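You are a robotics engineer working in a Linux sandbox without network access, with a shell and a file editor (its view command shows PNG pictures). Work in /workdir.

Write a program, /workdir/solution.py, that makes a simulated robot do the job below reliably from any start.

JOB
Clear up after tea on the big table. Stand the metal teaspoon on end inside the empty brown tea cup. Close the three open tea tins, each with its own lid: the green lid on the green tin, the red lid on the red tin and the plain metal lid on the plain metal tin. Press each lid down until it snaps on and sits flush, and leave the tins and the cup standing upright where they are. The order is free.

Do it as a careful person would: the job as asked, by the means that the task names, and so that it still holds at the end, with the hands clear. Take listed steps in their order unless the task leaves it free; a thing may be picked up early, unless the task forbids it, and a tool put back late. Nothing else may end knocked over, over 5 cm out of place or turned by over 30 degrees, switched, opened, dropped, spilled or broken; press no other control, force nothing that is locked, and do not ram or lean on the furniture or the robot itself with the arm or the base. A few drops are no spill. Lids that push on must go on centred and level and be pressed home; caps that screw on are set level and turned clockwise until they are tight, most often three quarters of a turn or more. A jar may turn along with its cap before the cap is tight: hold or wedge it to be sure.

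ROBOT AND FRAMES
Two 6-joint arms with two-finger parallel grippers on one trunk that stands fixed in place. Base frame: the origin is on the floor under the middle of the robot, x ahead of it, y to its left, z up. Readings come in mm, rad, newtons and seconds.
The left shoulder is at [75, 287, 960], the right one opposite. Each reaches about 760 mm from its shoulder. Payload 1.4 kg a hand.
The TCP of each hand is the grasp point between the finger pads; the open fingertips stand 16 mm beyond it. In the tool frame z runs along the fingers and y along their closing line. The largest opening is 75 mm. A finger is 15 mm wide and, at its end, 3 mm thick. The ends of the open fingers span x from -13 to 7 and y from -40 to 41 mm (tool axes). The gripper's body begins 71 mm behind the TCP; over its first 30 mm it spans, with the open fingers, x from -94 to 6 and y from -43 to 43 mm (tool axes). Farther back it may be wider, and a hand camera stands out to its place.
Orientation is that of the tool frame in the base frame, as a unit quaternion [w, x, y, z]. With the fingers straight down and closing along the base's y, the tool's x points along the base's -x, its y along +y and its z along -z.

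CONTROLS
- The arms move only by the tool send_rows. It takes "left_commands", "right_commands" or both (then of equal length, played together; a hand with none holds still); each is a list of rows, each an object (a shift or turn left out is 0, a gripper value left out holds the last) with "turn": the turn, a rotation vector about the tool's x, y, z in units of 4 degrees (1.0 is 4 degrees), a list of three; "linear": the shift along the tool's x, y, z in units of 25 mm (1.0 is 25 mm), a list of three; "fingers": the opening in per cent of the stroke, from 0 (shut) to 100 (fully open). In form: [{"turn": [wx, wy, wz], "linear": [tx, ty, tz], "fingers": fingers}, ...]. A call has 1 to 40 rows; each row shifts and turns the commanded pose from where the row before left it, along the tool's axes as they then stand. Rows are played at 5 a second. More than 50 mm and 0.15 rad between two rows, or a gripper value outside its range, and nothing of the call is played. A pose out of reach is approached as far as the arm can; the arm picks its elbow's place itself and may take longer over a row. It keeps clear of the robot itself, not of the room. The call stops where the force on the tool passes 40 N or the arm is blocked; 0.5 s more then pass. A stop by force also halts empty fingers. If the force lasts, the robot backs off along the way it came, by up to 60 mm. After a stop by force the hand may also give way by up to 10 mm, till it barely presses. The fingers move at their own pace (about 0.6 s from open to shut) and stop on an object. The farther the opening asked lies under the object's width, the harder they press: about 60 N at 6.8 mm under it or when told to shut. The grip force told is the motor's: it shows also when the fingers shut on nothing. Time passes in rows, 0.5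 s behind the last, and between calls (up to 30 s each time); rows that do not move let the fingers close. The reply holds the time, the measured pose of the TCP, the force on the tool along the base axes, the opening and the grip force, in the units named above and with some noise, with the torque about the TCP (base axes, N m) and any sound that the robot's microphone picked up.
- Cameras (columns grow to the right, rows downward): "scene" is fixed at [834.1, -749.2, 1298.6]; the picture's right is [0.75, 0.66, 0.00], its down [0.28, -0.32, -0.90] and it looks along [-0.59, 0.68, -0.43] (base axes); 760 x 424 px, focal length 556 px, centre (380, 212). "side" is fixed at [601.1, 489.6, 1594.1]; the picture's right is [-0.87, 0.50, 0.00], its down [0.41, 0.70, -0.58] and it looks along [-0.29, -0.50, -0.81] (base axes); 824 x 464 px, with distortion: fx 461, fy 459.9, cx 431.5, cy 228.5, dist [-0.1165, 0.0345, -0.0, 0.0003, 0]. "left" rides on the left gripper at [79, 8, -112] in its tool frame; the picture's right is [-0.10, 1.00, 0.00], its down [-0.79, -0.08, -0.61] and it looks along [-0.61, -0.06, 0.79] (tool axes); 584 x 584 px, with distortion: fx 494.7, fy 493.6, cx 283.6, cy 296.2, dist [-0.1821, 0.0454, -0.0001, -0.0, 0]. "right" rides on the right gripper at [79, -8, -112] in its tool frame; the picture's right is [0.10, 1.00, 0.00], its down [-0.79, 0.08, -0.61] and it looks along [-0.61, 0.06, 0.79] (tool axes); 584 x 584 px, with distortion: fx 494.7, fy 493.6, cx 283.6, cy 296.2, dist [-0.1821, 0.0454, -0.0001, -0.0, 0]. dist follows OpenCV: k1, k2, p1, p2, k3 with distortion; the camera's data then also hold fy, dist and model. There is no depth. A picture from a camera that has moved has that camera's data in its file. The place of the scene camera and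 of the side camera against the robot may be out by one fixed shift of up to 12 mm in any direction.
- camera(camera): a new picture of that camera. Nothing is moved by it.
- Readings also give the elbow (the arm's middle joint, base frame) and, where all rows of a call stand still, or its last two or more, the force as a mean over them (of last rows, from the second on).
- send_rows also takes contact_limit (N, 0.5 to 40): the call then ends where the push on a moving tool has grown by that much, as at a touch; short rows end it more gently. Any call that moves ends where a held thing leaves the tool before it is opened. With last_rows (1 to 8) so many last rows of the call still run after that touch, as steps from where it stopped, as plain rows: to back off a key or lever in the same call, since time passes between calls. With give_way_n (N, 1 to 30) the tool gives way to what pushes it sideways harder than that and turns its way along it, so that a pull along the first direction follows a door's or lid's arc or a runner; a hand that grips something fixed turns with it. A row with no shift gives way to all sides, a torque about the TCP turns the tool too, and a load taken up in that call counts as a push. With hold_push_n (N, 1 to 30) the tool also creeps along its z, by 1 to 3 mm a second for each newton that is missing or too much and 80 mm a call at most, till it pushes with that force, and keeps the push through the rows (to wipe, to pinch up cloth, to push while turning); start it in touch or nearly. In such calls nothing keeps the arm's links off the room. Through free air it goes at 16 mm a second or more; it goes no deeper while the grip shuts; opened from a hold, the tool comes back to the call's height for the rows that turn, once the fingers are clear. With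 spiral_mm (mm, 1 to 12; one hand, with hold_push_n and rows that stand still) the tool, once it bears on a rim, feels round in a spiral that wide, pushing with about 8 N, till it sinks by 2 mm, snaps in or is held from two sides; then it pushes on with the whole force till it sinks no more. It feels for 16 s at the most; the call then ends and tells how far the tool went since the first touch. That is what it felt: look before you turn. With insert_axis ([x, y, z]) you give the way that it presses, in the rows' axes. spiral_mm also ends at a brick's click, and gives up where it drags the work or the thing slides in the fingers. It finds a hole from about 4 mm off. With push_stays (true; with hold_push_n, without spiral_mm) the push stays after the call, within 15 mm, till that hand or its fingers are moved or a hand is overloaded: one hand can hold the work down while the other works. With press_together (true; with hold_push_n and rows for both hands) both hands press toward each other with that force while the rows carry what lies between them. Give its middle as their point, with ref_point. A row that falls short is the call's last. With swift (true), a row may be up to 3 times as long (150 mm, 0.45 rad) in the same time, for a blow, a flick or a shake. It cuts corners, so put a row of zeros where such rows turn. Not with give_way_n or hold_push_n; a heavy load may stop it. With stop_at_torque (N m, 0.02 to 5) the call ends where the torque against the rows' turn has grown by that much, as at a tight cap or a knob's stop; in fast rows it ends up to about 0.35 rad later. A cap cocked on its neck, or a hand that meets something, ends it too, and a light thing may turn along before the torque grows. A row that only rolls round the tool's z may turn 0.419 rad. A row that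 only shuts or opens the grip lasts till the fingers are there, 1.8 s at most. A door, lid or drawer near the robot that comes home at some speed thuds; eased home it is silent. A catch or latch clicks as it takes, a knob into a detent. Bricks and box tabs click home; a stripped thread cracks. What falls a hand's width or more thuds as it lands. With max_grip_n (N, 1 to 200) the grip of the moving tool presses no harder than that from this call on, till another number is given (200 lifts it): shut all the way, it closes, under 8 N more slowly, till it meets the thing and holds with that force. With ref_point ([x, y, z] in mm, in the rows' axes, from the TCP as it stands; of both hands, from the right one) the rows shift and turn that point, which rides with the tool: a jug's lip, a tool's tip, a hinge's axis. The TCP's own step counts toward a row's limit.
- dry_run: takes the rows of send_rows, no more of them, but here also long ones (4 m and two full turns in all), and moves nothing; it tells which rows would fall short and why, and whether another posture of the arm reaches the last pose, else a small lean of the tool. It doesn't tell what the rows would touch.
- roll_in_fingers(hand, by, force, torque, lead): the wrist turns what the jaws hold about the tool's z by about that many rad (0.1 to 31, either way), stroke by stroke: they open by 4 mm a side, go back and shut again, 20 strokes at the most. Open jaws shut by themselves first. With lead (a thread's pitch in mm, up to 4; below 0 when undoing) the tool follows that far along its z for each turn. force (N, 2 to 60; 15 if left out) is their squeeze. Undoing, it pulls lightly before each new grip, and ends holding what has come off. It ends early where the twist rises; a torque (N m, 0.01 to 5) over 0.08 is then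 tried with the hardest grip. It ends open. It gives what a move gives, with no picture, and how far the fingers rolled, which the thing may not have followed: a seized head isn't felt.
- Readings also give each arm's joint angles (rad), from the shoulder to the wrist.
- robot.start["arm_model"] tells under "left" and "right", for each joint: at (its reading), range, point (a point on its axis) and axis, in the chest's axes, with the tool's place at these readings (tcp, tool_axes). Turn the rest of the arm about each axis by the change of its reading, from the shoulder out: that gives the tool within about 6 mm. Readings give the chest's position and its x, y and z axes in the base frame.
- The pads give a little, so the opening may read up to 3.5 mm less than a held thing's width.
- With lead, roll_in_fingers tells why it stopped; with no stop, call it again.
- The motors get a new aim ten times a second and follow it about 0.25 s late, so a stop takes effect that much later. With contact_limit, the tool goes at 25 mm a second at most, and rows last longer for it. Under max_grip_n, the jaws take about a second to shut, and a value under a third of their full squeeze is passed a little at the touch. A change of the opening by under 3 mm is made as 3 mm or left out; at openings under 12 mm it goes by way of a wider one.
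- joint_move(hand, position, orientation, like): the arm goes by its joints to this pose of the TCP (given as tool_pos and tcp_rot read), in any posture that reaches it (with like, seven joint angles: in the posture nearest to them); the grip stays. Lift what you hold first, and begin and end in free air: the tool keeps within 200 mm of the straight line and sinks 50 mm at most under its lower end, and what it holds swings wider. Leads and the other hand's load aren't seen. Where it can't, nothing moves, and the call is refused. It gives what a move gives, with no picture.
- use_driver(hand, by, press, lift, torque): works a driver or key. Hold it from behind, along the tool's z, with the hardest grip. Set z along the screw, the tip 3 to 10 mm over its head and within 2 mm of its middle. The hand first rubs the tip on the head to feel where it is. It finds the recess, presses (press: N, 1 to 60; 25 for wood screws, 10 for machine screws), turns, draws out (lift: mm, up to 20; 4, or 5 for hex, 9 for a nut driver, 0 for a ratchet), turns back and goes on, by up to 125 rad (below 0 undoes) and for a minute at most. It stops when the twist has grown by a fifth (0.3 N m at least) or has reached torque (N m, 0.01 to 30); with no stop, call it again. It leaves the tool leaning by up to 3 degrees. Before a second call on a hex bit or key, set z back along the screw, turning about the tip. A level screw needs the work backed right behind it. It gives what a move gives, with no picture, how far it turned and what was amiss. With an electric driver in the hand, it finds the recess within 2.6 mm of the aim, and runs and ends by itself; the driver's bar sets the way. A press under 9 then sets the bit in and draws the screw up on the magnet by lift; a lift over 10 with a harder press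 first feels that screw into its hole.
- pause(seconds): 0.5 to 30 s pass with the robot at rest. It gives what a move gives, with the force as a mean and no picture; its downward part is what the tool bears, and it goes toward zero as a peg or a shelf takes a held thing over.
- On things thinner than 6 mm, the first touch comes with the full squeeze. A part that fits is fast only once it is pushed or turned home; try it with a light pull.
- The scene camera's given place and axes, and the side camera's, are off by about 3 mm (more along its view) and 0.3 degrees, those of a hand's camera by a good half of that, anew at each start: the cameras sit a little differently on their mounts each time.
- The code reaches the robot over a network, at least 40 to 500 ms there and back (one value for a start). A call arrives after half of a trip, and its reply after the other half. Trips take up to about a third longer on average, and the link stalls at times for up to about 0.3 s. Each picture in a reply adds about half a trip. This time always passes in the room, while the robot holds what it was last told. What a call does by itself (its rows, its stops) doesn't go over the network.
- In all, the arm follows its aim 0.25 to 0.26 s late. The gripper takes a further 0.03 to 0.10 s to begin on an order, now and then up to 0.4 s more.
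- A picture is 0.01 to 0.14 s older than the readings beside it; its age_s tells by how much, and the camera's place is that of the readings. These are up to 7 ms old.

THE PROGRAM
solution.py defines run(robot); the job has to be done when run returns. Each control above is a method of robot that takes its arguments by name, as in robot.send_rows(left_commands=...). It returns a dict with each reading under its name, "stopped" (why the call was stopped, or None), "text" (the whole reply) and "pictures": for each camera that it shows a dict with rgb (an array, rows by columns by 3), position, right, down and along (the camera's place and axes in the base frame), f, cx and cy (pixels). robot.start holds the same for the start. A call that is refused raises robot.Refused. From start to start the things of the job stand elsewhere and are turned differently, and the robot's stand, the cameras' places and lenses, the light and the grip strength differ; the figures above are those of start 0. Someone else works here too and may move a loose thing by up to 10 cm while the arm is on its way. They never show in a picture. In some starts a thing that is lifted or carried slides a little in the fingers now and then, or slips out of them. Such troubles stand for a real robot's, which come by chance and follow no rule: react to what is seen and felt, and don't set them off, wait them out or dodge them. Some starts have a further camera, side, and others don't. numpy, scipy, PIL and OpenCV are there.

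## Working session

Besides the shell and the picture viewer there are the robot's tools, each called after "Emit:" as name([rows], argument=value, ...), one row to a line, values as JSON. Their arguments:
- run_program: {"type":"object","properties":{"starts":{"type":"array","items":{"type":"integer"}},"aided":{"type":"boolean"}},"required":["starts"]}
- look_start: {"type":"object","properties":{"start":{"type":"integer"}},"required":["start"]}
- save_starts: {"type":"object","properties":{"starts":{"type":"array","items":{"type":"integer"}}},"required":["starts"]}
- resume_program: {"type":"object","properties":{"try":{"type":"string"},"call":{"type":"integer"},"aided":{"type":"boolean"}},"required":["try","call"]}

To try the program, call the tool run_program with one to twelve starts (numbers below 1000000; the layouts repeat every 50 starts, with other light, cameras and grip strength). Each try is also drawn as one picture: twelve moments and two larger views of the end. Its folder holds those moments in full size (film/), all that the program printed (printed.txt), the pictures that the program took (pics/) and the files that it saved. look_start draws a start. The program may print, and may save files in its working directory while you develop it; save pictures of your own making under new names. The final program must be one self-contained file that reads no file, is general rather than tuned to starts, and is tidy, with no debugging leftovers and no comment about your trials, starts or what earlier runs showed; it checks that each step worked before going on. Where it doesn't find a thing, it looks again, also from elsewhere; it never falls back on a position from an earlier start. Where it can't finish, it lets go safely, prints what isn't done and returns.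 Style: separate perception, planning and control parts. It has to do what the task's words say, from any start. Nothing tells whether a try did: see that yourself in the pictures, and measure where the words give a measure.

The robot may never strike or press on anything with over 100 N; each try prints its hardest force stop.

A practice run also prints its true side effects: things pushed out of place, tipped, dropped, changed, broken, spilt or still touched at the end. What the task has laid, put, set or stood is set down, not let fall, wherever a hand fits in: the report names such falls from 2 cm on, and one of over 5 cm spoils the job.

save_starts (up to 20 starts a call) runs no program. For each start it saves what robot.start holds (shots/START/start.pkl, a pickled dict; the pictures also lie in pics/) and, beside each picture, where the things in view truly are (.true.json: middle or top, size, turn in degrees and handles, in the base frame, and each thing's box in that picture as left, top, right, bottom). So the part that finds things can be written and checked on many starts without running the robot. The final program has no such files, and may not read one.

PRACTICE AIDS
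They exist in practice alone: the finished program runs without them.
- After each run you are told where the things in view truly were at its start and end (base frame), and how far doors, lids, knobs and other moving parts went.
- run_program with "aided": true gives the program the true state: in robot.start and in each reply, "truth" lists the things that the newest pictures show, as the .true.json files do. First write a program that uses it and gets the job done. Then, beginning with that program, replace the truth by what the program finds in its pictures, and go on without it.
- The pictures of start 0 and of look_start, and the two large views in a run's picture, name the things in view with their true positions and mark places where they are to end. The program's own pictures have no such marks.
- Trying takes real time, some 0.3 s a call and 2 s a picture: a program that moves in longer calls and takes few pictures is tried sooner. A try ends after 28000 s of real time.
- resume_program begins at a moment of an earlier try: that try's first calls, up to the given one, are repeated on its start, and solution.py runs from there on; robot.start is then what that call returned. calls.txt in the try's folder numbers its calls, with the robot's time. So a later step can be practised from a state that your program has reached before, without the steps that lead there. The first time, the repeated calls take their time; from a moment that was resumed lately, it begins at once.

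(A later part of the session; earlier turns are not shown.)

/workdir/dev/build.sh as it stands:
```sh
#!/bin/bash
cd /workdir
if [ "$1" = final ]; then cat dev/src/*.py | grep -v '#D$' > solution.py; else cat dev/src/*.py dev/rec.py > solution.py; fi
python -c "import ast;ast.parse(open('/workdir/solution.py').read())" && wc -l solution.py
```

View /workdir/runs/026_start121/film.png

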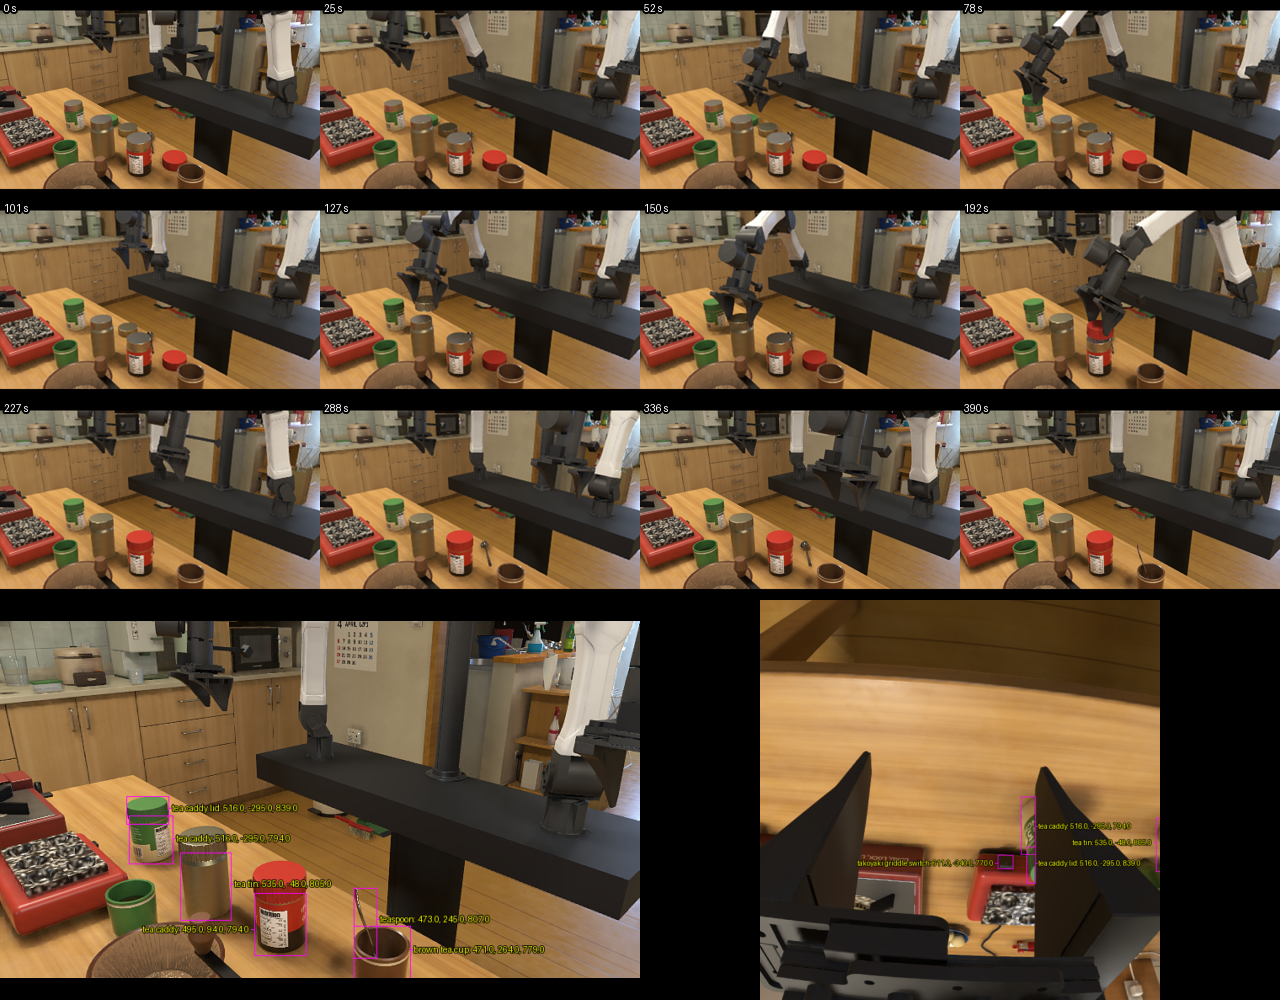

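Emit:
run_program(starts=[30,31,32,33,34,35,36,37,38,39], aided=false)

```text
start 30: the program ran to its end; ended at 318 s after 173 calls; force stops 0; side effects: none; picture: runs/027_start30/film.png
truly, at the start (base frame, mm): tea caddy middle [505.0, -189.0, 794.0], turned -131.0 degrees; tea caddy middle [529.0, 180.0, 794.0], turned 89.0 degrees; tea tin middle [475.0, -12.0, 805.0], turned 179.0 degrees; teaspoon middle [446.0, 102.0, 747.0], turned 175.0 degrees; brown tea cup middle [570.0, 402.0, 779.0], turned 46.0 degrees; tea caddy lid middle [400.0, 190.0, 754.0], turned 90.0 degrees; tea tin lid middle [390.0, -70.0, 754.0], turned 90.0 degrees; tea caddy lid middle [400.0, -190.0, 754.0], turned 90.0 degrees; coffee mill crank middle [690.0, 303.0, 907.0], turned to -0.0 degrees (shut 0.0, open 360.0); portable gas stove cartridge lever middle [606.0, -633.0, 785.0], slid to 0.0 (shut 0.0, open 30.0); takoyaki griddle switch middle [611.0, -290.0, 770.0], turned to -0.0 degrees (shut 0.0, open 20.0); green tea cup middle [650.0, -10.0, 779.0], turned 90.0 degrees; sesame mortar middle [680.0, 140.0, 772.0], turned 90.0 degrees
truly, at the end (base frame, mm): tea caddy middle [498.0, -188.0, 794.0], turned -130.0 degrees; tea caddy middle [526.0, 181.0, 794.0], turned 85.0 degrees; tea tin middle [475.0, -13.0, 805.0], turned 178.0 degrees; teaspoon middle [584.0, 382.0, 809.0], turned 121.0 degrees; brown tea cup middle [570.0, 402.0, 779.0], turned 46.0 degrees; tea caddy lid middle [498.0, -188.0, 839.0], turned 95.0 degrees; tea caddy lid middle [526.0, 181.0, 839.0], turned 98.0 degrees; portable gas stove cartridge lever middle [606.0, -633.0, 785.0], slid to 0.0 (shut 0.0, open 30.0); takoyaki griddle switch middle [611.0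, -290.0, 770.0], turned to -0.0 degrees (shut 0.0, open 20.0)
truly, parts that move: coffee mill crank turns from 0 (shut) to 360 (open) degrees: -0 at the start, -0 to -0 on the way, -0 at the end; portable gas stove cartridge lever slides from 0 (shut) to 30 (open) mm: 0 at the start, 0 to 0 on the way, 0 at the end; takoyaki griddle switch turns from 0 (shut) to 20 (open) degrees: -0 at the start, -0 to -0 on the way, -0 at the end; coffee mill drawer slides from 0 (shut) to 70 (open) mm: -0 at the start, -0 to -0 on the way, -0 at the end; pickle press screw turns from 0 (shut) to 2160 (open) degrees: 0 at the start, 0 to 0 on the way, 0 at the end; pickle press spindle slides from 0 (shut) to 121 (open) mm: 0 at the start, 0 to 0 on the way, 0 at the end; portable gas stove gas pointer turns from 0 (shut) to 60 (open) degrees: -0 at the start, -0 to -0 on the way, -0 at the end; toaster browning dial turns from 0 (shut) to 250 (open) degrees: 100 at the start, 100 to 100 on the way, 100 at the end
all done

start 31: the program ran to its end; ended at 362 s after 168 calls; force stops 0; side effects: none; picture: runs/027_start31/film.png
truly, at the start (base frame, mm): tea caddy middle [452.0, -223.0, 794.0], turned -100.0 degrees; tea caddy middle [490.0, 130.0, 794.0], turned 20.0 degrees; tea tin middle [503.0, -9.0, 805.0], turned 36.0 degrees; teaspoon middle [336.0, 45.0, 747.0], turned -136.0 degrees; brown tea cup middle [420.0, 303.0, 779.0], turned 52.0 degrees; tea caddy lid middle [350.0, 190.0, 754.0], turned 90.0 degrees; tea tin lid middle [340.0, -70.0, 754.0], turned 90.0 degrees; tea caddy lid middle [350.0, -190.0, 754.0], turned 90.0 degrees; portable gas stove cartridge lever middle [556.0, -633.0, 785.0], slid to 0.0 (shut 0.0, open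 30.0); takoyaki griddle switch middle [561.0, -290.0, 770.0], turned to -0.0 degrees (shut 0.0, open 20.0); green tea cup middle [600.0, -10.0, 779.0], turned 90.0 degrees; coffee mill crank middle [640.0, 302.0, 907.0], turned to -0.0 degrees (shut 0.0, open 360.0); sesame mortar middle [630.0, 140.0, 772.0], turned 90.0 degrees
truly, at the end (base frame, mm): tea caddy middle [449.0, -223.0, 794.0], turned -104.0 degrees; tea caddy middle [488.0, 132.0, 794.0], turned 10.0 degrees; tea tin middle [502.0, -9.0, 805.0], turned 36.0 degrees; teaspoon middle [421.0, 328.0, 809.0], turned -90.0 degrees; brown tea cup middle [420.0, 303.0, 779.0], turned 52.0 degrees; tea caddy lid middle [449.0, -223.0, 839.0], turned 142.0 degrees; portable gas stove cartridge lever middle [556.0, -633.0, 785.0], slid to 0.0 (shut 0.0, open 30.0); takoyaki griddle switch middle [561.0, -290.0, 770.0], turned to -0.0 degrees (shut 0.0, open 20.0); tea caddy lid middle [488.0, 132.0, 839.0], turned 110.0 degrees; coffee mill crank middle [640.0, 302.0, 907.0], turned to -0.0 degrees (shut 0.0, open 360.0); coffee mill middle [640.0, 360.0, 808.0], turned -90.0 degrees; coffee mill drawer middle [631.0, 360.0, 765.0], slid to -0.0 (shut 0.0, open 70.0); portable stove knob middle [556.0, -710.0, 783.0], turned to 0.0 degrees (shut 0.0, open 150.0)
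truly, parts that move: portable gas stove cartridge lever slides from 0 (shut) to 30 (open) mm: 0 at the start, 0 to 0 on the way, 0 at the end; takoyaki griddle switch turns from 0 (shut) to 20 (open) degrees: -0 at the start, -0 to -0 on the way, -0 at the end; coffee mill crank turns from 0 (shut) to 360 (open) degrees: -0 at the start, -0 to -0 on the way, -0 at the end; coffee mill drawer slides from 0 (shut) to 70 (open) mm: -0 at the start, -0 to -0 on the way, -0 at the end; pickle press plate slides from 0 (shut) to 25 (open) mm: -0 at the start, -0 to -0 on the way, -0 at the end; portable gas stove gas pointer turns from 0 (shut) to 60 (open) degrees: -0 at the start, -0 to -0 on the way, -0 at the end; portable stove knob turns from 0 (shut) to 150 (open) degrees: 0 at the start, 0 to 0 on the way, 0 at the end
all done

start 32: the program ran to its end; ended at 262 s after 154 calls; force stops 0; side effects: none; picture: runs/027_start32/film.png
truly, at the start (base frame, mm): tea caddy middle [523.0, -296.0, 794.0], turned 111.0 degrees; tea caddy middle [528.0, 120.0, 794.0], turned 26.0 degrees; tea tin middle [517.0, -68.0, 805.0], turned 36.0 degrees; teaspoon middle [387.0, 56.0, 747.0], turned 14.0 degrees; brown tea cup middle [469.0, 322.0, 779.0], turned 143.0 degrees; tea caddy lid middle [400.0, 140.0, 754.0], turned 90.0 degrees; tea tin lid middle [390.0, -120.0, 754.0], turned 90.0 degrees; tea caddy lid middle [400.0, -240.0, 754.0], turned 90.0 degrees; coffee mill crank middle [690.0, 253.0, 907.0], turned to -0.0 degrees (shut 0.0, open 360.0); sesame mortar middle [680.0, 90.0, 772.0], turned 90.0 degrees; pestle middle [680.0, 196.0, 753.0], turned 91.0 degrees
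truly, at the end (base frame, mm): tea caddy middle [523.0, -293.0, 794.0], turned 105.0 degrees; tea caddy middle [521.0, 120.0, 794.0], turned 25.0 degrees; tea tin middle [515.0, -69.0, 805.0], turned 36.0 degrees; teaspoon middle [468.0, 349.0, 812.0], turned -90.0 degrees; brown tea cup middle [469.0, 322.0, 779.0], turned 143.0 degrees; tea caddy lid middle [523.0, -293.0, 839.0], turned 81.0 degrees; pickle press screw middle [680.0, 571.0, 980.0], turned to 0.0 degrees (shut 0.0, open 2160.0); takoyaki griddle switch middle [611.0, -340.0, 770.0], turned to -0.0 degrees (shut 0.0, open 20.0); kitchen timer middle [450.0, 835.0, 915.0], turned -180.0 degrees; pickle press spindle middle [680.0, 580.0, 947.0], slid to 0.0 (shut 0.0, open 121.0); kitchen timer start key middle [416.0, 859.0, 930.0], slid to -0.0 (shut 0.0, open 3.0); tea caddy lid middle [521.0, 120.0, 839.0], turned 99.0 degrees
truly, parts that move: coffee mill crank turns from 0 (shut) to 360 (open) degrees: -0 at the start, -0 to -0 on the way, -0 at the end; coffee mill drawer slides from 0 (shut) to 70 (open) mm: -0 at the start, -0 to -0 on the way, -0 at the end; pickle press screw turns from 0 (shut) to 2160 (open) degrees: 0 at the start, 0 to 0 on the way, 0 at the end; pickle press spindle slides from 0 (shut) to 121 (open) mm: 0 at the start, 0 to 0 on the way, 0 at the end; pickle press plate slides from 0 (shut) to 25 (open) mm: -0 at the start, -0 to -0 on the way, -0 at the end; kitchen timer start key slides from 0 (shut) to 3 (open) mm: -0 at the start, -0 to -0 on the way, -0 at the end; takoyaki griddle switch turns from 0 (shut) to 20 (open) degrees: -0 at the start, -0 to -0 on the way, -0 at the end; portable gas stove gas pointer turns from 0 (shut) to 60 (open) degrees: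 -0 at the start, -0 to -0 on the way, -0 at the end
all done

start 33: the program ran to its end; ended at 373 s after 181 calls; force stops 0; side effects: none; picture: runs/027_start33/film.png
truly, at the start (base frame, mm): tea caddy middle [565.0, -302.0, 794.0], turned 134.0 degrees; tea caddy middle [585.0, 38.0, 794.0], turned 36.0 degrees; tea tin middle [570.0, -115.0, 805.0], turned -124.0 degrees; teaspoon middle [426.0, -59.0, 747.0], turned -164.0 degrees; brown tea cup middle [564.0, 292.0, 779.0], turned -177.0 degrees; tea caddy lid middle [450.0, 90.0, 754.0], turned 90.0 degrees; tea caddy lid middle [450.0, -290.0, 754.0], turned 90.0 degrees; tea tin lid middle [440.0, -170.0, 754.0], turned 90.0 degrees
truly, at the end (base frame, mm): tea caddy middle [563.0, -301.0, 794.0], turned 131.0 degrees; tea caddy middle [578.0, 41.0, 794.0], turned 27.0 degrees; tea tin middle [569.0, -115.0, 805.0], turned -124.0 degrees; teaspoon middle [571.0, 317.0, 810.0], turned -102.0 degrees; brown tea cup middle [564.0, 292.0, 779.0], turned -177.0 degrees; tea caddy lid middle [563.0, -301.0, 839.0], turned 89.0 degrees
truly, parts that move: coffee mill crank turns from 0 (shut) to 360 (open) degrees: -0 at the start, -0 to -0 on the way, -0 at the end; coffee mill drawer slides from 0 (shut) to 70 (open) mm: -0 at the start, -0 to -0 on the way, -0 at the end; pickle press screw turns from 0 (shut) to 2160 (open) degrees: 0 at the start, 0 to 0 on the way, 0 at the end; pickle press spindle slides from 0 (shut) to 121 (open) mm: 0 at the start, 0 to 0 on the way, 0 at the end; pickle press plate slides from 0 (shut) to 25 (open) mm: -0 at the start, -0 to -0 on the way, -0 at the end; takoyaki griddle switch turns from 0 (shut) to 20 (open) degrees: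 -0 at the start, -0 to -0 on the way, -0 at the end; portable gas stove cartridge lever slides from 0 (shut) to 30 (open) mm: 0 at the start, 0 to 0 on the way, 0 at the end
all done

start 34: the program ran to its end; ended at 338 s after 173 calls; force stops 0; side effects: none; picture: runs/027_start34/film.png
truly, at the start (base frame, mm): tea caddy middle [575.0, -273.0, 794.0], turned -140.0 degrees; tea caddy middle [580.0, 45.0, 794.0], turned -141.0 degrees; tea tin middle [548.0, -147.0, 805.0], turned 7.0 degrees; teaspoon middle [440.0, -47.0, 747.0], turned 152.0 degrees; brown tea cup middle [438.0, 217.0, 779.0], turned 124.0 degrees; tea caddy lid middle [450.0, 90.0, 754.0], turned 90.0 degrees; tea caddy lid middle [450.0, -290.0, 754.0], turned 90.0 degrees; tea tin lid middle [440.0, -170.0, 754.0], turned 90.0 degrees
truly, at the end (base frame, mm): tea caddy middle [574.0, -271.0, 794.0], turned -147.0 degrees; tea caddy middle [576.0, 44.0, 794.0], turned -140.0 degrees; tea tin middle [545.0, -149.0, 805.0], turned 7.0 degrees; teaspoon middle [442.0, 242.0, 809.0], turned -102.0 degrees; brown tea cup middle [438.0, 217.0, 779.0], turned 124.0 degrees; tea caddy lid middle [574.0, -271.0, 839.0], turned 92.0 degrees; kitchen timer middle [500.0, 785.0, 915.0], turned -180.0 degrees; tea tin lid middle [545.0, -149.0, 861.0], turned 89.0 degrees
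truly, parts that move: coffee mill crank turns from 0 (shut) to 360 (open) degrees: -0 at the start, -0 to -0 on the way, -0 at the end; coffee mill drawer slides from 0 (shut) to 70 (open) mm: -0 at the start, -0 to -0 on the way, -0 at the end; pickle press screw turns from 0 (shut) to 2160 (open) degrees: 0 at the start, 0 to 0 on the way, 0 at the end; pickle press spindle slides from 0 (shut) to 121 (open) mm: 0 at the start, 0 to 0 on the way, 0 at the end; pickle press plate slides from 0 (shut) to 25 (open) mm: -0 at the start, -0 to -0 on the way, -0 at the end; takoyaki griddle switch turns from 0 (shut) to 20 (open) degrees: 0 at the start, 0 to 0 on the way, 0 at the end
all done

start 35: the program ran to its end; ended at 477 s after 237 calls; force stops 0; side effects: none; picture: runs/027_start35/film.png
truly, at the start (base frame, mm): tea caddy middle [349.0, -173.0, 794.0], turned -69.0 degrees; tea caddy middle [537.0, 37.0, 794.0], turned 49.0 degrees; tea tin middle [441.0, -121.0, 805.0], turned 135.0 degrees; teaspoon middle [388.0, 66.0, 747.0], turned -22.0 degrees; brown tea cup middle [574.0, 266.0, 779.0], turned -112.0 degrees; tea caddy lid middle [255.0, -99.0, 754.0], turned 45.0 degrees; takoyaki griddle switch middle [333.0, -319.0, 770.0], turned to -0.0 degrees (shut 0.0, open 20.0); tea tin lid middle [332.0, -7.0, 754.0], turned 45.0 degrees; takoyaki griddle middle [445.0, -332.0, 775.0], turned -135.0 degrees; tea caddy lid middle [523.0, 170.0, 754.0], turned 45.0 degrees; green tea cup middle [559.0, -149.0, 779.0], turned 45.0 degrees
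truly, at the end (base frame, mm): tea caddy middle [349.0, -171.0, 794.0], turned -71.0 degrees; tea caddy middle [535.0, 41.0, 794.0], turned 36.0 degrees; tea tin middle [440.0, -122.0, 805.0], turned 134.0 degrees; teaspoon middle [577.0, 247.0, 805.0], turned 108.0 degrees; brown tea cup middle [574.0, 266.0, 779.0], turned -112.0 degrees; portable gas stove middle [219.0, -629.0, 785.0], turned -135.0 degrees; takoyaki griddle switch middle [333.0, -319.0, 770.0], turned to -0.0 degrees (shut 0.0, open 20.0); portable gas stove cartridge lever middle [87.0, -558.0, 785.0], slid to 0.0 (shut 0.0, open 30.0); takoyaki griddle middle [445.0, -332.0, 775.0], turned -135.0 degrees; tea caddy lid middle [349.0, -171.0, 839.0], turned 49.0 degrees; portable stove knob middle [33.0, -613.0, 783.0], turned to 0.0 degrees (shut 0.0, open 150.0); portable gas stove cartridge cover middle [141.0, -741.0, 821.0], turned to -0.0 degrees (shut 0.0, open 100.0); gas cartridge middle [153.0, -725.0, 785.0], turned -135.0 degrees; octopus dumpling middle [505.0, -597.0, 759.0], turned 94.0 degrees; octopus dumpling middle [542.0, -593.0, 762.0], turned 44.0 degrees; dumpling dish middle [523.0, -608.0, 751.0], turned 45.0 degrees
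truly, parts that move: takoyaki griddle switch turns from 0 (shut) to 20 (open) degrees: -0 at the start, -0 to -0 on the way, -0 at the end; portable gas stove cartridge lever slides from 0 (shut) to 30 (open) mm: 0 at the start, 0 to 0 on the way, 0 at the end; portable stove knob turns from 0 (shut) to 150 (open) degrees: 0 at the start, 0 to 0 on the way, 0 at the end; portable gas stove cartridge cover turns from 0 (shut) to 100 (open) degrees: -0 at the start, -0 to -0 on the way, -0 at the end; coffee mill crank turns from 0 (shut) to 360 (open) degrees: -0 at the start, -0 to -0 on the way, -0 at the end; coffee mill drawer slides from 0 (shut) to 70 (open) mm: -0 at the start, -0 to -0 on the way, -0 at the end
all done

start 36: the program ran to its end; ended at 295 s after 166 calls; force stops 0; side effects: none; picture: runs/027_start36/film.png
truly, at the start (base frame, mm): tea caddy middle [518.0, -279.0, 794.0], turned 31.0 degrees; tea caddy middle [529.0, 66.0, 794.0], turned -111.0 degrees; tea tin middle [529.0, -161.0, 805.0], turned -7.0 degrees; teaspoon middle [373.0, -11.0, 747.0], turned 148.0 degrees; brown tea cup middle [399.0, 287.0, 779.0], turned -73.0 degrees; tea caddy lid middle [400.0, 140.0, 754.0], turned 90.0 degrees; tea tin lid middle [390.0, -120.0, 754.0], turned 90.0 degrees; tea caddy lid middle [400.0, -240.0, 754.0], turned 90.0 degrees
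truly, at the end (base frame, mm): tea caddy middle [515.0, -279.0, 794.0], turned 28.0 degrees; tea caddy middle [521.0, 69.0, 794.0], turned -120.0 degrees; tea tin middle [527.0, -162.0, 805.0], turned -7.0 degrees; teaspoon middle [406.0, 312.0, 810.0], turned -105.0 degrees; brown tea cup middle [399.0, 287.0, 779.0], turned -73.0 degrees; tea caddy lid middle [515.0, -279.0, 839.0], turned 81.0 degrees; tea tin lid middle [527.0, -162.0, 861.0], turned 76.0 degrees; takoyaki griddle switch middle [611.0, -340.0, 770.0], turned to -0.0 degrees (shut 0.0, open 20.0); pickle press screw middle [680.0, 571.0, 980.0], turned to 0.0 degrees (shut 0.0, open 2160.0); pickle press spindle middle [680.0, 580.0, 947.0], slid to 0.0 (shut 0.0, open 121.0)
truly, parts that move: takoyaki griddle switch turns from 0 (shut) to 20 (open) degrees: -0 at the start, -0 to -0 on the way, -0 at the end; coffee mill crank turns from 0 (shut) to 360 (open) degrees: -0 at the start, -0 to -0 on the way, -0 at the end; coffee mill drawer slides from 0 (shut) to 70 (open) mm: -0 at the start, -0 to -0 on the way, -0 at the end; pickle press screw turns from 0 (shut) to 2160 (open) degrees: 0 at the start, 0 to 0 on the way, 0 at the end; pickle press spindle slides from 0 (shut) to 121 (open) mm: 0 at the start, 0 to 0 on the way, 0 at the end; pickle press plate slides from 0 (shut) to 25 (open) mm: -0 at the start, -0 to -0 on the way, -0 at the end; portable gas stove cartridge lever slides from 0 (shut) to 30 (open) mm: 0 at the start, 0 to 0 on the way, 0 at the end
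all done

start 37: the program ran to its end; ended at 300 s after 151 calls; force stops 0; side effects: none; picture: runs/027_start37/film.png
truly, at the start (base frame, mm): tea caddy middle [454.0, -309.0, 794.0], turned 63.0 degrees; tea caddy middle [473.0, 73.0, 794.0], turned 60.0 degrees; tea tin middle [488.0, -79.0, 805.0], turned -121.0 degrees; teaspoon middle [314.0, -46.0, 747.0], turned 50.0 degrees; brown tea cup middle [408.0, 268.0, 779.0], turned 29.0 degrees; tea caddy lid middle [350.0, 90.0, 754.0], turned 90.0 degrees; tea tin lid middle [340.0, -170.0, 754.0], turned 90.0 degrees; tea caddy lid middle [350.0, -290.0, 754.0], turned 90.0 degrees; coffee mill crank middle [640.0, 203.0, 907.0], turned to -0.0 degrees (shut 0.0, open 360.0); takoyaki griddle switch middle [561.0, -390.0, 770.0], turned to -0.0 degrees (shut 0.0, open 20.0); sesame mortar middle [630.0, 40.0, 772.0], turned 90.0 degrees; green tea cup middle [600.0, -110.0, 779.0], turned 90.0 degrees
truly, at the end (base frame, mm): tea caddy middle [448.0, -309.0, 794.0], turned 61.0 degrees; tea caddy middle [466.0, 76.0, 794.0], turned 51.0 degrees; tea tin middle [488.0, -80.0, 805.0], turned -118.0 degrees; teaspoon middle [406.0, 245.0, 809.0], turned 89.0 degrees; brown tea cup middle [408.0, 268.0, 779.0], turned 29.0 degrees; tea caddy lid middle [448.0, -309.0, 839.0], turned 123.0 degrees; pickle press screw middle [630.0, 521.0, 980.0], turned to 0.0 degrees (shut 0.0, open 2160.0); kitchen timer middle [400.0, 785.0, 915.0], turned -180.0 degrees; pickle press spindle middle [630.0, 530.0, 947.0], slid to 0.0 (shut 0.0, open 121.0); kitchen timer start key middle [366.0, 809.0, 930.0], slid to -0.0 (shut 0.0, open 3.0); takoyaki griddle switch middle [561.0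, -390.0, 770.0], turned to -0.0 degrees (shut 0.0, open 20.0); pickle press plate middle [630.0, 530.0, 875.0], slid to -0.0 (shut 0.0, open 25.0); kitchen timer seconds key middle [400.0, 809.0, 930.0], slid to -0.0 (shut 0.0, open 3.0); kitchen timer minute key middle [434.0, 809.0, 930.0], slid to -0.0 (shut 0.0, open 3.0); pickle press middle [630.0, 530.0, 848.0], turned -90.0 degrees; tea caddy lid middle [466.0, 76.0, 839.0], turned 108.0 degrees
truly, parts that move: coffee mill crank turns from 0 (shut) to 360 (open) degrees: -0 at the start, -0 to -0 on the way, -0 at the end; takoyaki griddle switch turns from 0 (shut) to 20 (open) degrees: -0 at the start, -0 to -0 on the way, -0 at the end; pickle press screw turns from 0 (shut) to 2160 (open) degrees: 0 at the start, 0 to 0 on the way, 0 at the end; pickle press spindle slides from 0 (shut) to 121 (open) mm: 0 at the start, 0 to 0 on the way, 0 at the end; pickle press plate slides from 0 (shut) to 25 (open) mm: -0 at the start, -0 to -0 on the way, -0 at the end; coffee mill drawer slides from 0 (shut) to 70 (open) mm: -0 at the start, -0 to -0 on the way, -0 at the end; kitchen timer start key slides from 0 (shut) to 3 (open) mm: -0 at the start, -0 to -0 on the way, -0 at the end; kitchen timer seconds key slides from 0 (shut) to 3 (open) mm: -0 at the start, -0 to -0 on the way, -0 at the end
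all done

start 38: the program ran to its end; ended at 348 s after 162 calls; force stops 0; side effects: none; picture: runs/027_start38/film.png
truly, at the start (base frame, mm): tea caddy middle [481.0, -253.0, 794.0], turned 106.0 degrees; tea caddy middle [472.0, 89.0, 794.0], turned 98.0 degrees; tea tin middle [493.0, -39.0, 805.0], turned 168.0 degrees; teaspoon middle [334.0, 37.0, 747.0], turned 170.0 degrees; brown tea cup middle [420.0, 333.0, 779.0], turned 151.0 degrees; tea caddy lid middle [350.0, 140.0, 754.0], turned 90.0 degrees; tea caddy lid middle [350.0, -240.0, 754.0], turned 90.0 degrees; tea tin lid middle [340.0, -120.0, 754.0], turned 90.0 degrees; coffee mill crank middle [640.0, 253.0, 907.0], turned to -0.0 degrees (shut 0.0, open 360.0); sesame mortar middle [630.0, 90.0, 772.0], turned 90.0 degrees; takoyaki griddle switch middle [561.0, -340.0, 770.0], turned to -0.0 degrees (shut 0.0, open 20.0); pestle middle [630.0, 196.0, 753.0], turned 91.0 degrees; green tea cup middle [600.0, -60.0, 779.0], turned 90.0 degrees; portable gas stove cartridge lever middle [556.0, -683.0, 785.0], slid to 0.0 (shut 0.0, open 30.0); coffee mill middle [640.0, 310.0, 808.0], turned -90.0 degrees
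truly, at the end (base frame, mm): tea caddy middle [478.0, -253.0, 794.0], turned 108.0 degrees; tea caddy middle [466.0, 93.0, 794.0], turned 94.0 degrees; tea tin middle [492.0, -39.0, 805.0], turned 168.0 degrees; teaspoon middle [424.0, 359.0, 810.0], turned -90.0 degrees; brown tea cup middle [420.0, 333.0, 779.0], turned 151.0 degrees; tea caddy lid middle [478.0, -253.0, 839.0], turned 64.0 degrees; pickle press screw middle [630.0, 571.0, 980.0], turned to 0.0 degrees (shut 0.0, open 2160.0); takoyaki griddle switch middle [561.0, -340.0, 770.0], turned to -0.0 degrees (shut 0.0, open 20.0); pickle press spindle middle [630.0, 580.0, 947.0], slid to 0.0 (shut 0.0, open 121.0); pickle press plate middle [630.0, 580.0, 875.0], slid to -0.0 (shut 0.0, open 25.0); kitchen timer middle [400.0, 835.0, 915.0], turned -180.0 degrees; kitchen timer start key middle [366.0, 859.0, 930.0], slid to -0.0 (shut 0.0, open 3.0); portable gas stove gas pointer middle [568.0, -636.0, 765.0], turned to -0.0 degrees (shut 0.0, open 60.0); coffee mill crank middle [640.0, 253.0, 907.0], turned to -0.0 degrees (shut 0.0, open 360.0); tea caddy lid middle [466.0, 93.0, 839.0], turned 104.0 degrees; portable gas stove cartridge lever middle [556.0, -683.0, 785.0], slid to 0.0 (shut 0.0, open 30.0)
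truly, parts that move: coffee mill crank turns from 0 (shut) to 360 (open) degrees: -0 at the start, -0 to -0 on the way, -0 at the end; takoyaki griddle switch turns from 0 (shut) to 20 (open) degrees: -0 at the start, -0 to -0 on the way, -0 at the end; portable gas stove cartridge lever slides from 0 (shut) to 30 (open) mm: 0 at the start, 0 to 0 on the way, 0 at the end; coffee mill drawer slides from 0 (shut) to 70 (open) mm: -0 at the start, -0 to -0 on the way, -0 at the end; pickle press screw turns from 0 (shut) to 2160 (open) degrees: 0 at the start, 0 to 0 on the way, 0 at the end; pickle press spindle slides from 0 (shut) to 121 (open) mm: 0 at the start, 0 to 0 on the way, 0 at the end; pickle press plate slides from 0 (shut) to 25 (open) mm: -0 at the start, -0 to -0 on the way, -0 at the end; kitchen timer start key slides from 0 (shut) to 3 (open) mm: -0 at the start, -0 to -0 on the way, -0 at the end
all done

start 39: the program ran to its end; ended at 321 s after 177 calls; force stops 0; side effects: none; picture: runs/027_start39/film.png
truly, at the start (base frame, mm): tea caddy middle [498.0, -259.0, 794.0], turned -45.0 degrees; tea caddy middle [491.0, 50.0, 794.0], turned 97.0 degrees; tea tin middle [511.0, -145.0, 805.0], turned 3.0 degrees; teaspoon middle [413.0, -121.0, 747.0], turned 87.0 degrees; brown tea cup middle [511.0, 237.0, 779.0], turned 167.0 degrees; tea caddy lid middle [350.0, 90.0, 754.0], turned 90.0 degrees; tea caddy lid middle [350.0, -290.0, 754.0], turned 90.0 degrees; tea tin lid middle [340.0, -170.0, 754.0], turned 90.0 degrees; coffee mill crank middle [640.0, 202.0, 907.0], turned to -0.0 degrees (shut 0.0, open 360.0); takoyaki griddle switch middle [561.0, -390.0, 770.0], turned to -0.0 degrees (shut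 0.0, open 20.0); sesame mortar middle [630.0, 40.0, 772.0], turned 90.0 degrees; green tea cup middle [600.0, -110.0, 779.0], turned 90.0 degrees
truly, at the end (base frame, mm): tea caddy middle [494.0, -261.0, 794.0], turned -45.0 degrees; tea caddy middle [488.0, 49.0, 794.0], turned 99.0 degrees; tea tin middle [505.0, -147.0, 805.0], turned 3.0 degrees; teaspoon middle [519.0, 214.0, 809.0], turned 98.0 degrees; brown tea cup middle [511.0, 237.0, 779.0], turned 167.0 degrees; tea caddy lid middle [494.0, -261.0, 839.0], turned 56.0 degrees; kitchen timer middle [400.0, 785.0, 915.0], turned -180.0 degrees; pickle press screw middle [630.0, 521.0, 980.0], turned to 0.0 degrees (shut 0.0, open 2160.0); takoyaki griddle switch middle [561.0, -390.0, 770.0], turned to -0.0 degrees (shut 0.0, open 20.0); pickle press spindle middle [630.0, 530.0, 947.0], slid to 0.0 (shut 0.0, open 121.0); kitchen timer start key middle [366.0, 809.0, 930.0], slid to -0.0 (shut 0.0, open 3.0); kitchen timer seconds key middle [400.0, 809.0, 930.0], slid to -0.0 (shut 0.0, open 3.0); pickle press plate middle [630.0, 530.0, 875.0], slid to -0.0 (shut 0.0, open 25.0); kitchen timer minute key middle [434.0, 809.0, 930.0], slid to -0.0 (shut 0.0, open 3.0); tea tin lid middle [505.0, -147.0, 861.0], turned 72.0 degrees; pickle press middle [630.0, 530.0, 848.0], turned -90.0 degrees
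truly, parts that move: coffee mill crank turns from 0 (shut) to 360 (open) degrees: -0 at the start, -0 to -0 on the way, -0 at the end; takoyaki griddle switch turns from 0 (shut) to 20 (open) degrees: -0 at the start, -0 to -0 on the way, -0 at the end; coffee mill drawer slides from 0 (shut) to 70 (open) mm: -0 at the start, -0 to -0 on the way, -0 at the end; pickle press screw turns from 0 (shut) to 2160 (open) degrees: 0 at the start, 0 to 0 on the way, 0 at the end; pickle press spindle slides from 0 (shut) to 121 (open) mm: 0 at the start, 0 to 0 on the way, 0 at the end; pickle press plate slides from 0 (shut) to 25 (open) mm: -0 at the start, -0 to -0 on the way, -0 at the end; kitchen timer start key slides from 0 (shut) to 3 (open) mm: -0 at the start, -0 to -0 on the way, -0 at the end; kitchen timer seconds key slides from 0 (shut) to 3 (open) mm: -0 at the start, -0 to -0 on the way, -0 at the end
all done
```

```bash
cd /workdir && cat > dev/ends.py <<'E'
import sys,glob,cv2,numpy as np
out=sys.argv[1]; runs=sys.argv[2:]
ims=[]
for r in runs:
    f=sorted(glob.glob(r+'/film/*.png'))[-1]
    im=cv2.imread(f); im=cv2.resize(im,(640,357),interpolation=cv2.INTER_AREA)
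    cv2.putText(im,r.split('start')[-1],(5,25),0,0.9,(0,255,255),2); ims.append(im)
while len(ims)%2: ims.append(ims[0]*0)
cv2.imwrite(out,np.vstack([np.hstack(ims[i:i+2]) for i in range(0,len(ims),2)]))
E
python dev/ends.py /tmp/e1.png runs/027_start3[0-5]; python dev/ends.py /tmp/e2.png runs/027_start3[6-9]
```

```text
(no output)
```

View /tmp/e1.png

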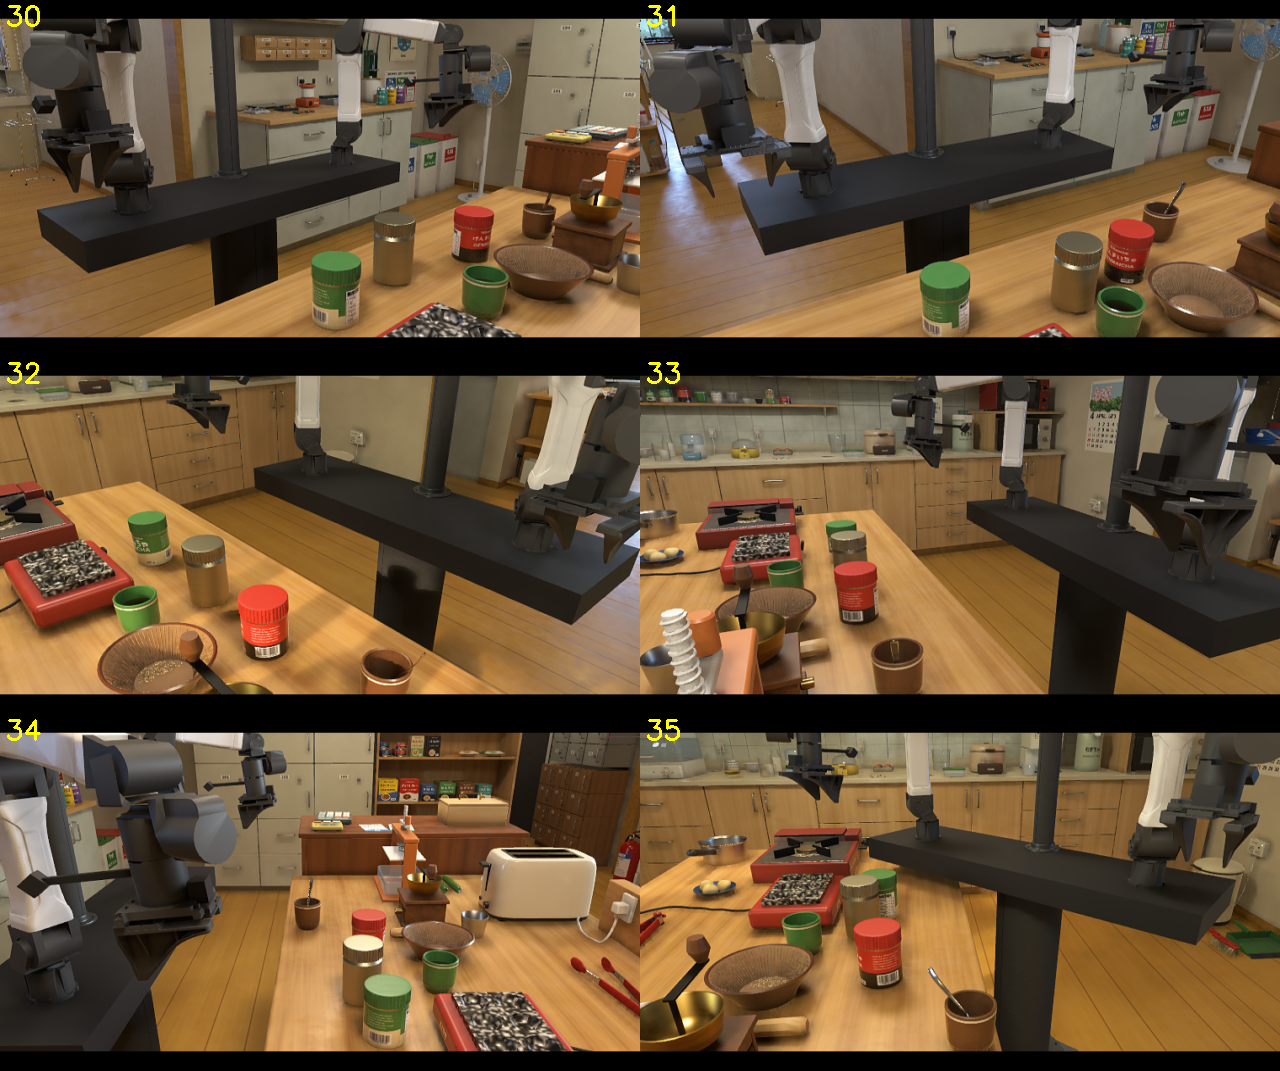

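View /tmp/e2.png

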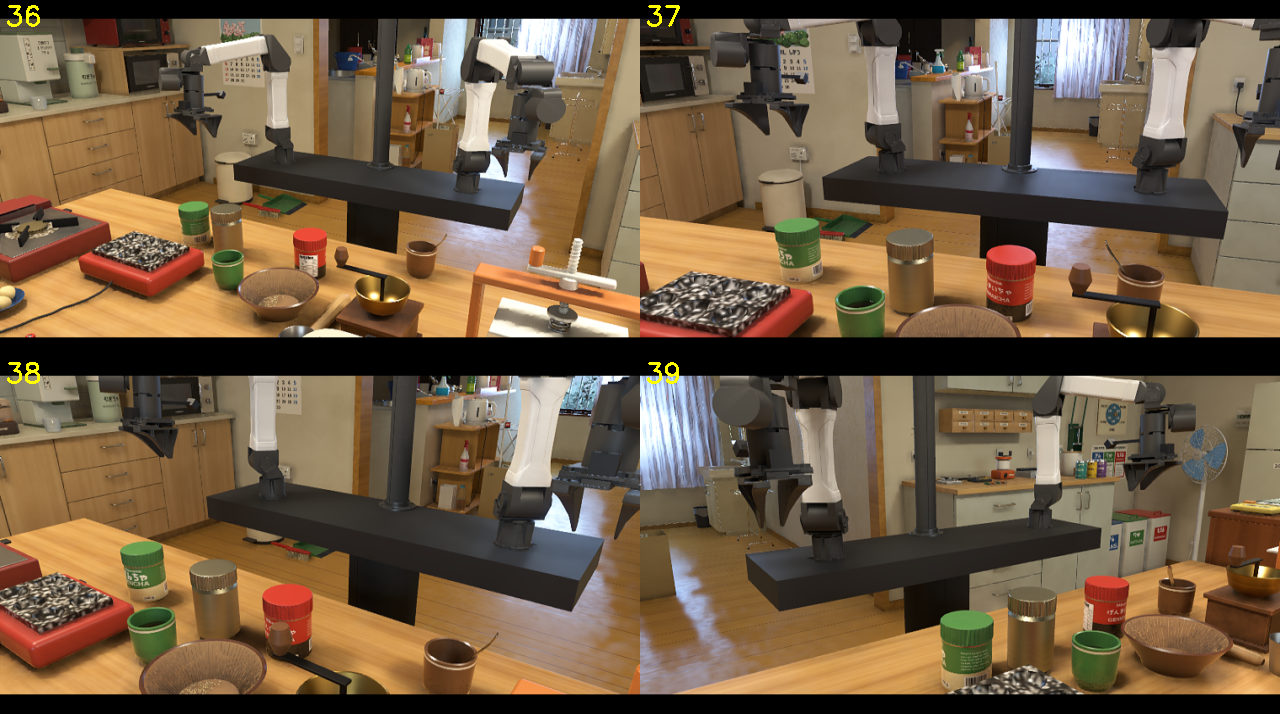

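View /workdir/runs/027_start35/film.png

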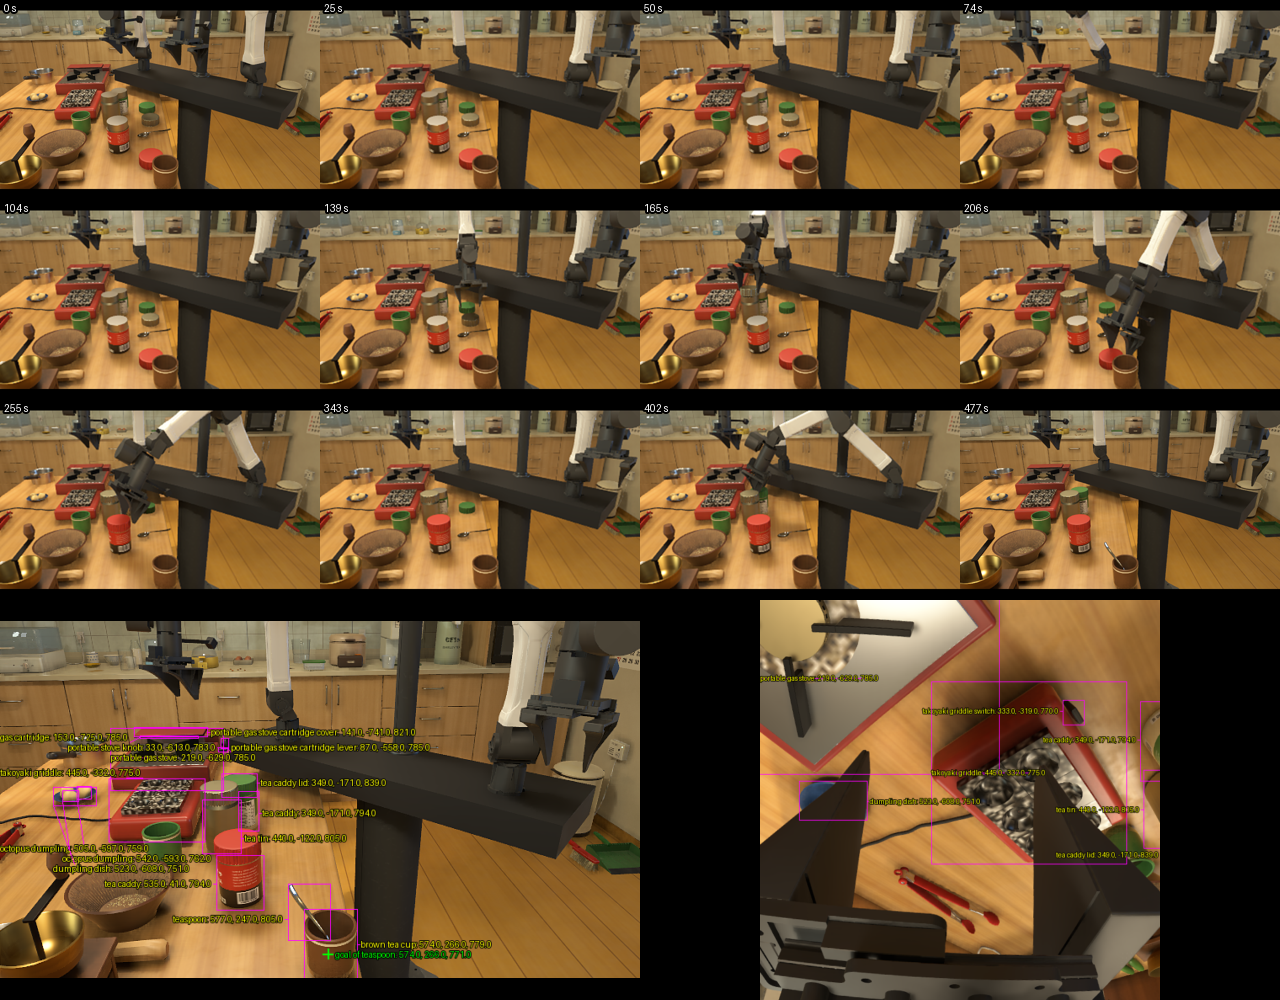

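```bash
cd /workdir && cp solution.py dev/final_v26.py && bash dev/build.sh && cat dev/sum.py | head -50; cat dev/tr.py | head -30; cat dev/sh.py
```

```text
1758 solution.py
import sys,re,os,pickle
exec(open('/workdir/dev/lib.py').read())
for run in sys.argv[1:]:
    N=open(run+'/notes.txt').read().split('\n'); o=[]; hooks=0; force=0
    for l in N:
        t=l.split('] ',1)[-1].strip(); w=t.split()
        if not w: continue
        if w[0]=='plan': o.append(f'|{w[1][0]}{w[2][0] if w[1]!="spoon" else "p"}'+(f'{w[3][0]}{float(w[4]):.0f}' if w[1]!='spoon' else f'{w[2][0]}{float(w[3]):.0f}'+('' if t.endswith('None)') else 'L')))
        elif w[0]=='hook': hooks+=1
        elif w[0]=='press': force=w[1]
        elif w[0]=='closed': o.append(f'h{hooks} F{force}'+('' if w[1]=='True' and w[2]!='None' else ' ?'+w[1]+w[2])); hooks=0
        elif w[0]=='handle': o.append('H'+w[1])
        elif w[0]=='into': o.append(f'c{float(w[2]):.0f}')
        elif w[0]=='tin' and w[-1]=='None': o.append('notin')
        elif w[0]=='PRINT' and w[1]!='all': o.append('<'+t[6:60]+'>')
        elif w[0]=='LOST': o.append('LOST')
        elif w[0]=='survey': o.append('S')
        elif w[0]=='held':
            x=np.array(re.findall(r'-?\d+\.?\d*',t),float)
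            if abs(x[3:]).max()>2.5: o.append(f'tilt{x[3:]}')
    print(os.path.basename(run),' '.join(o))
exec(open('/workdir/dev/lib.py').read())
run,side,a,b=sys.argv[1],sys.argv[2],int(sys.argv[3]),int(sys.argv[4]); what=sys.argv[5] if len(sys.argv)>5 else 'spoon'
L=pickle.load(open(f'/workdir/runs/{run}/log.pkl','rb'))
for i in range(a,min(b+1,len(L))):
    n,k,r,_=L[i]; t=true_things(r.get('truth') or []).get(what)
    print(i,n[:4],len(k.get(side+'_commands',[])),r.get('time_s'),r.get(side+'_tool_pos'),r.get(side+'_grip_width'),r.get(side+'_grip_force'),t and (t['centre'],t.get('tilt'),t.get('yaw'),t['foot_top_z']),r.get('heard') or '')
import sys
sys.path.insert(0,'/workdir/dev')
from logs import *
# usage: sh.py out cols size run:first:last ...
out,cols,size=sys.argv[1],int(sys.argv[2]),int(sys.argv[3]); I=[]
for a in sys.argv[4:]:
    run,f,l=a.split(':'); L=readlog(f'/workdir/runs/{run}/log.pkl')
    for i,(name,k,r,tag) in enumerate(L):
        if int(f)<=i<=int(l) and name=='camera':
            for n,p in r['pictures'].items():
                im=np.ascontiguousarray(p['rgb']); cv2.putText(im,f'{run[-8:]} {i} {n}',(5,30),0,1,(255,255,0),2); I.append(im)
sheet(I,cols,(size,size),out); print(len(I))
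```

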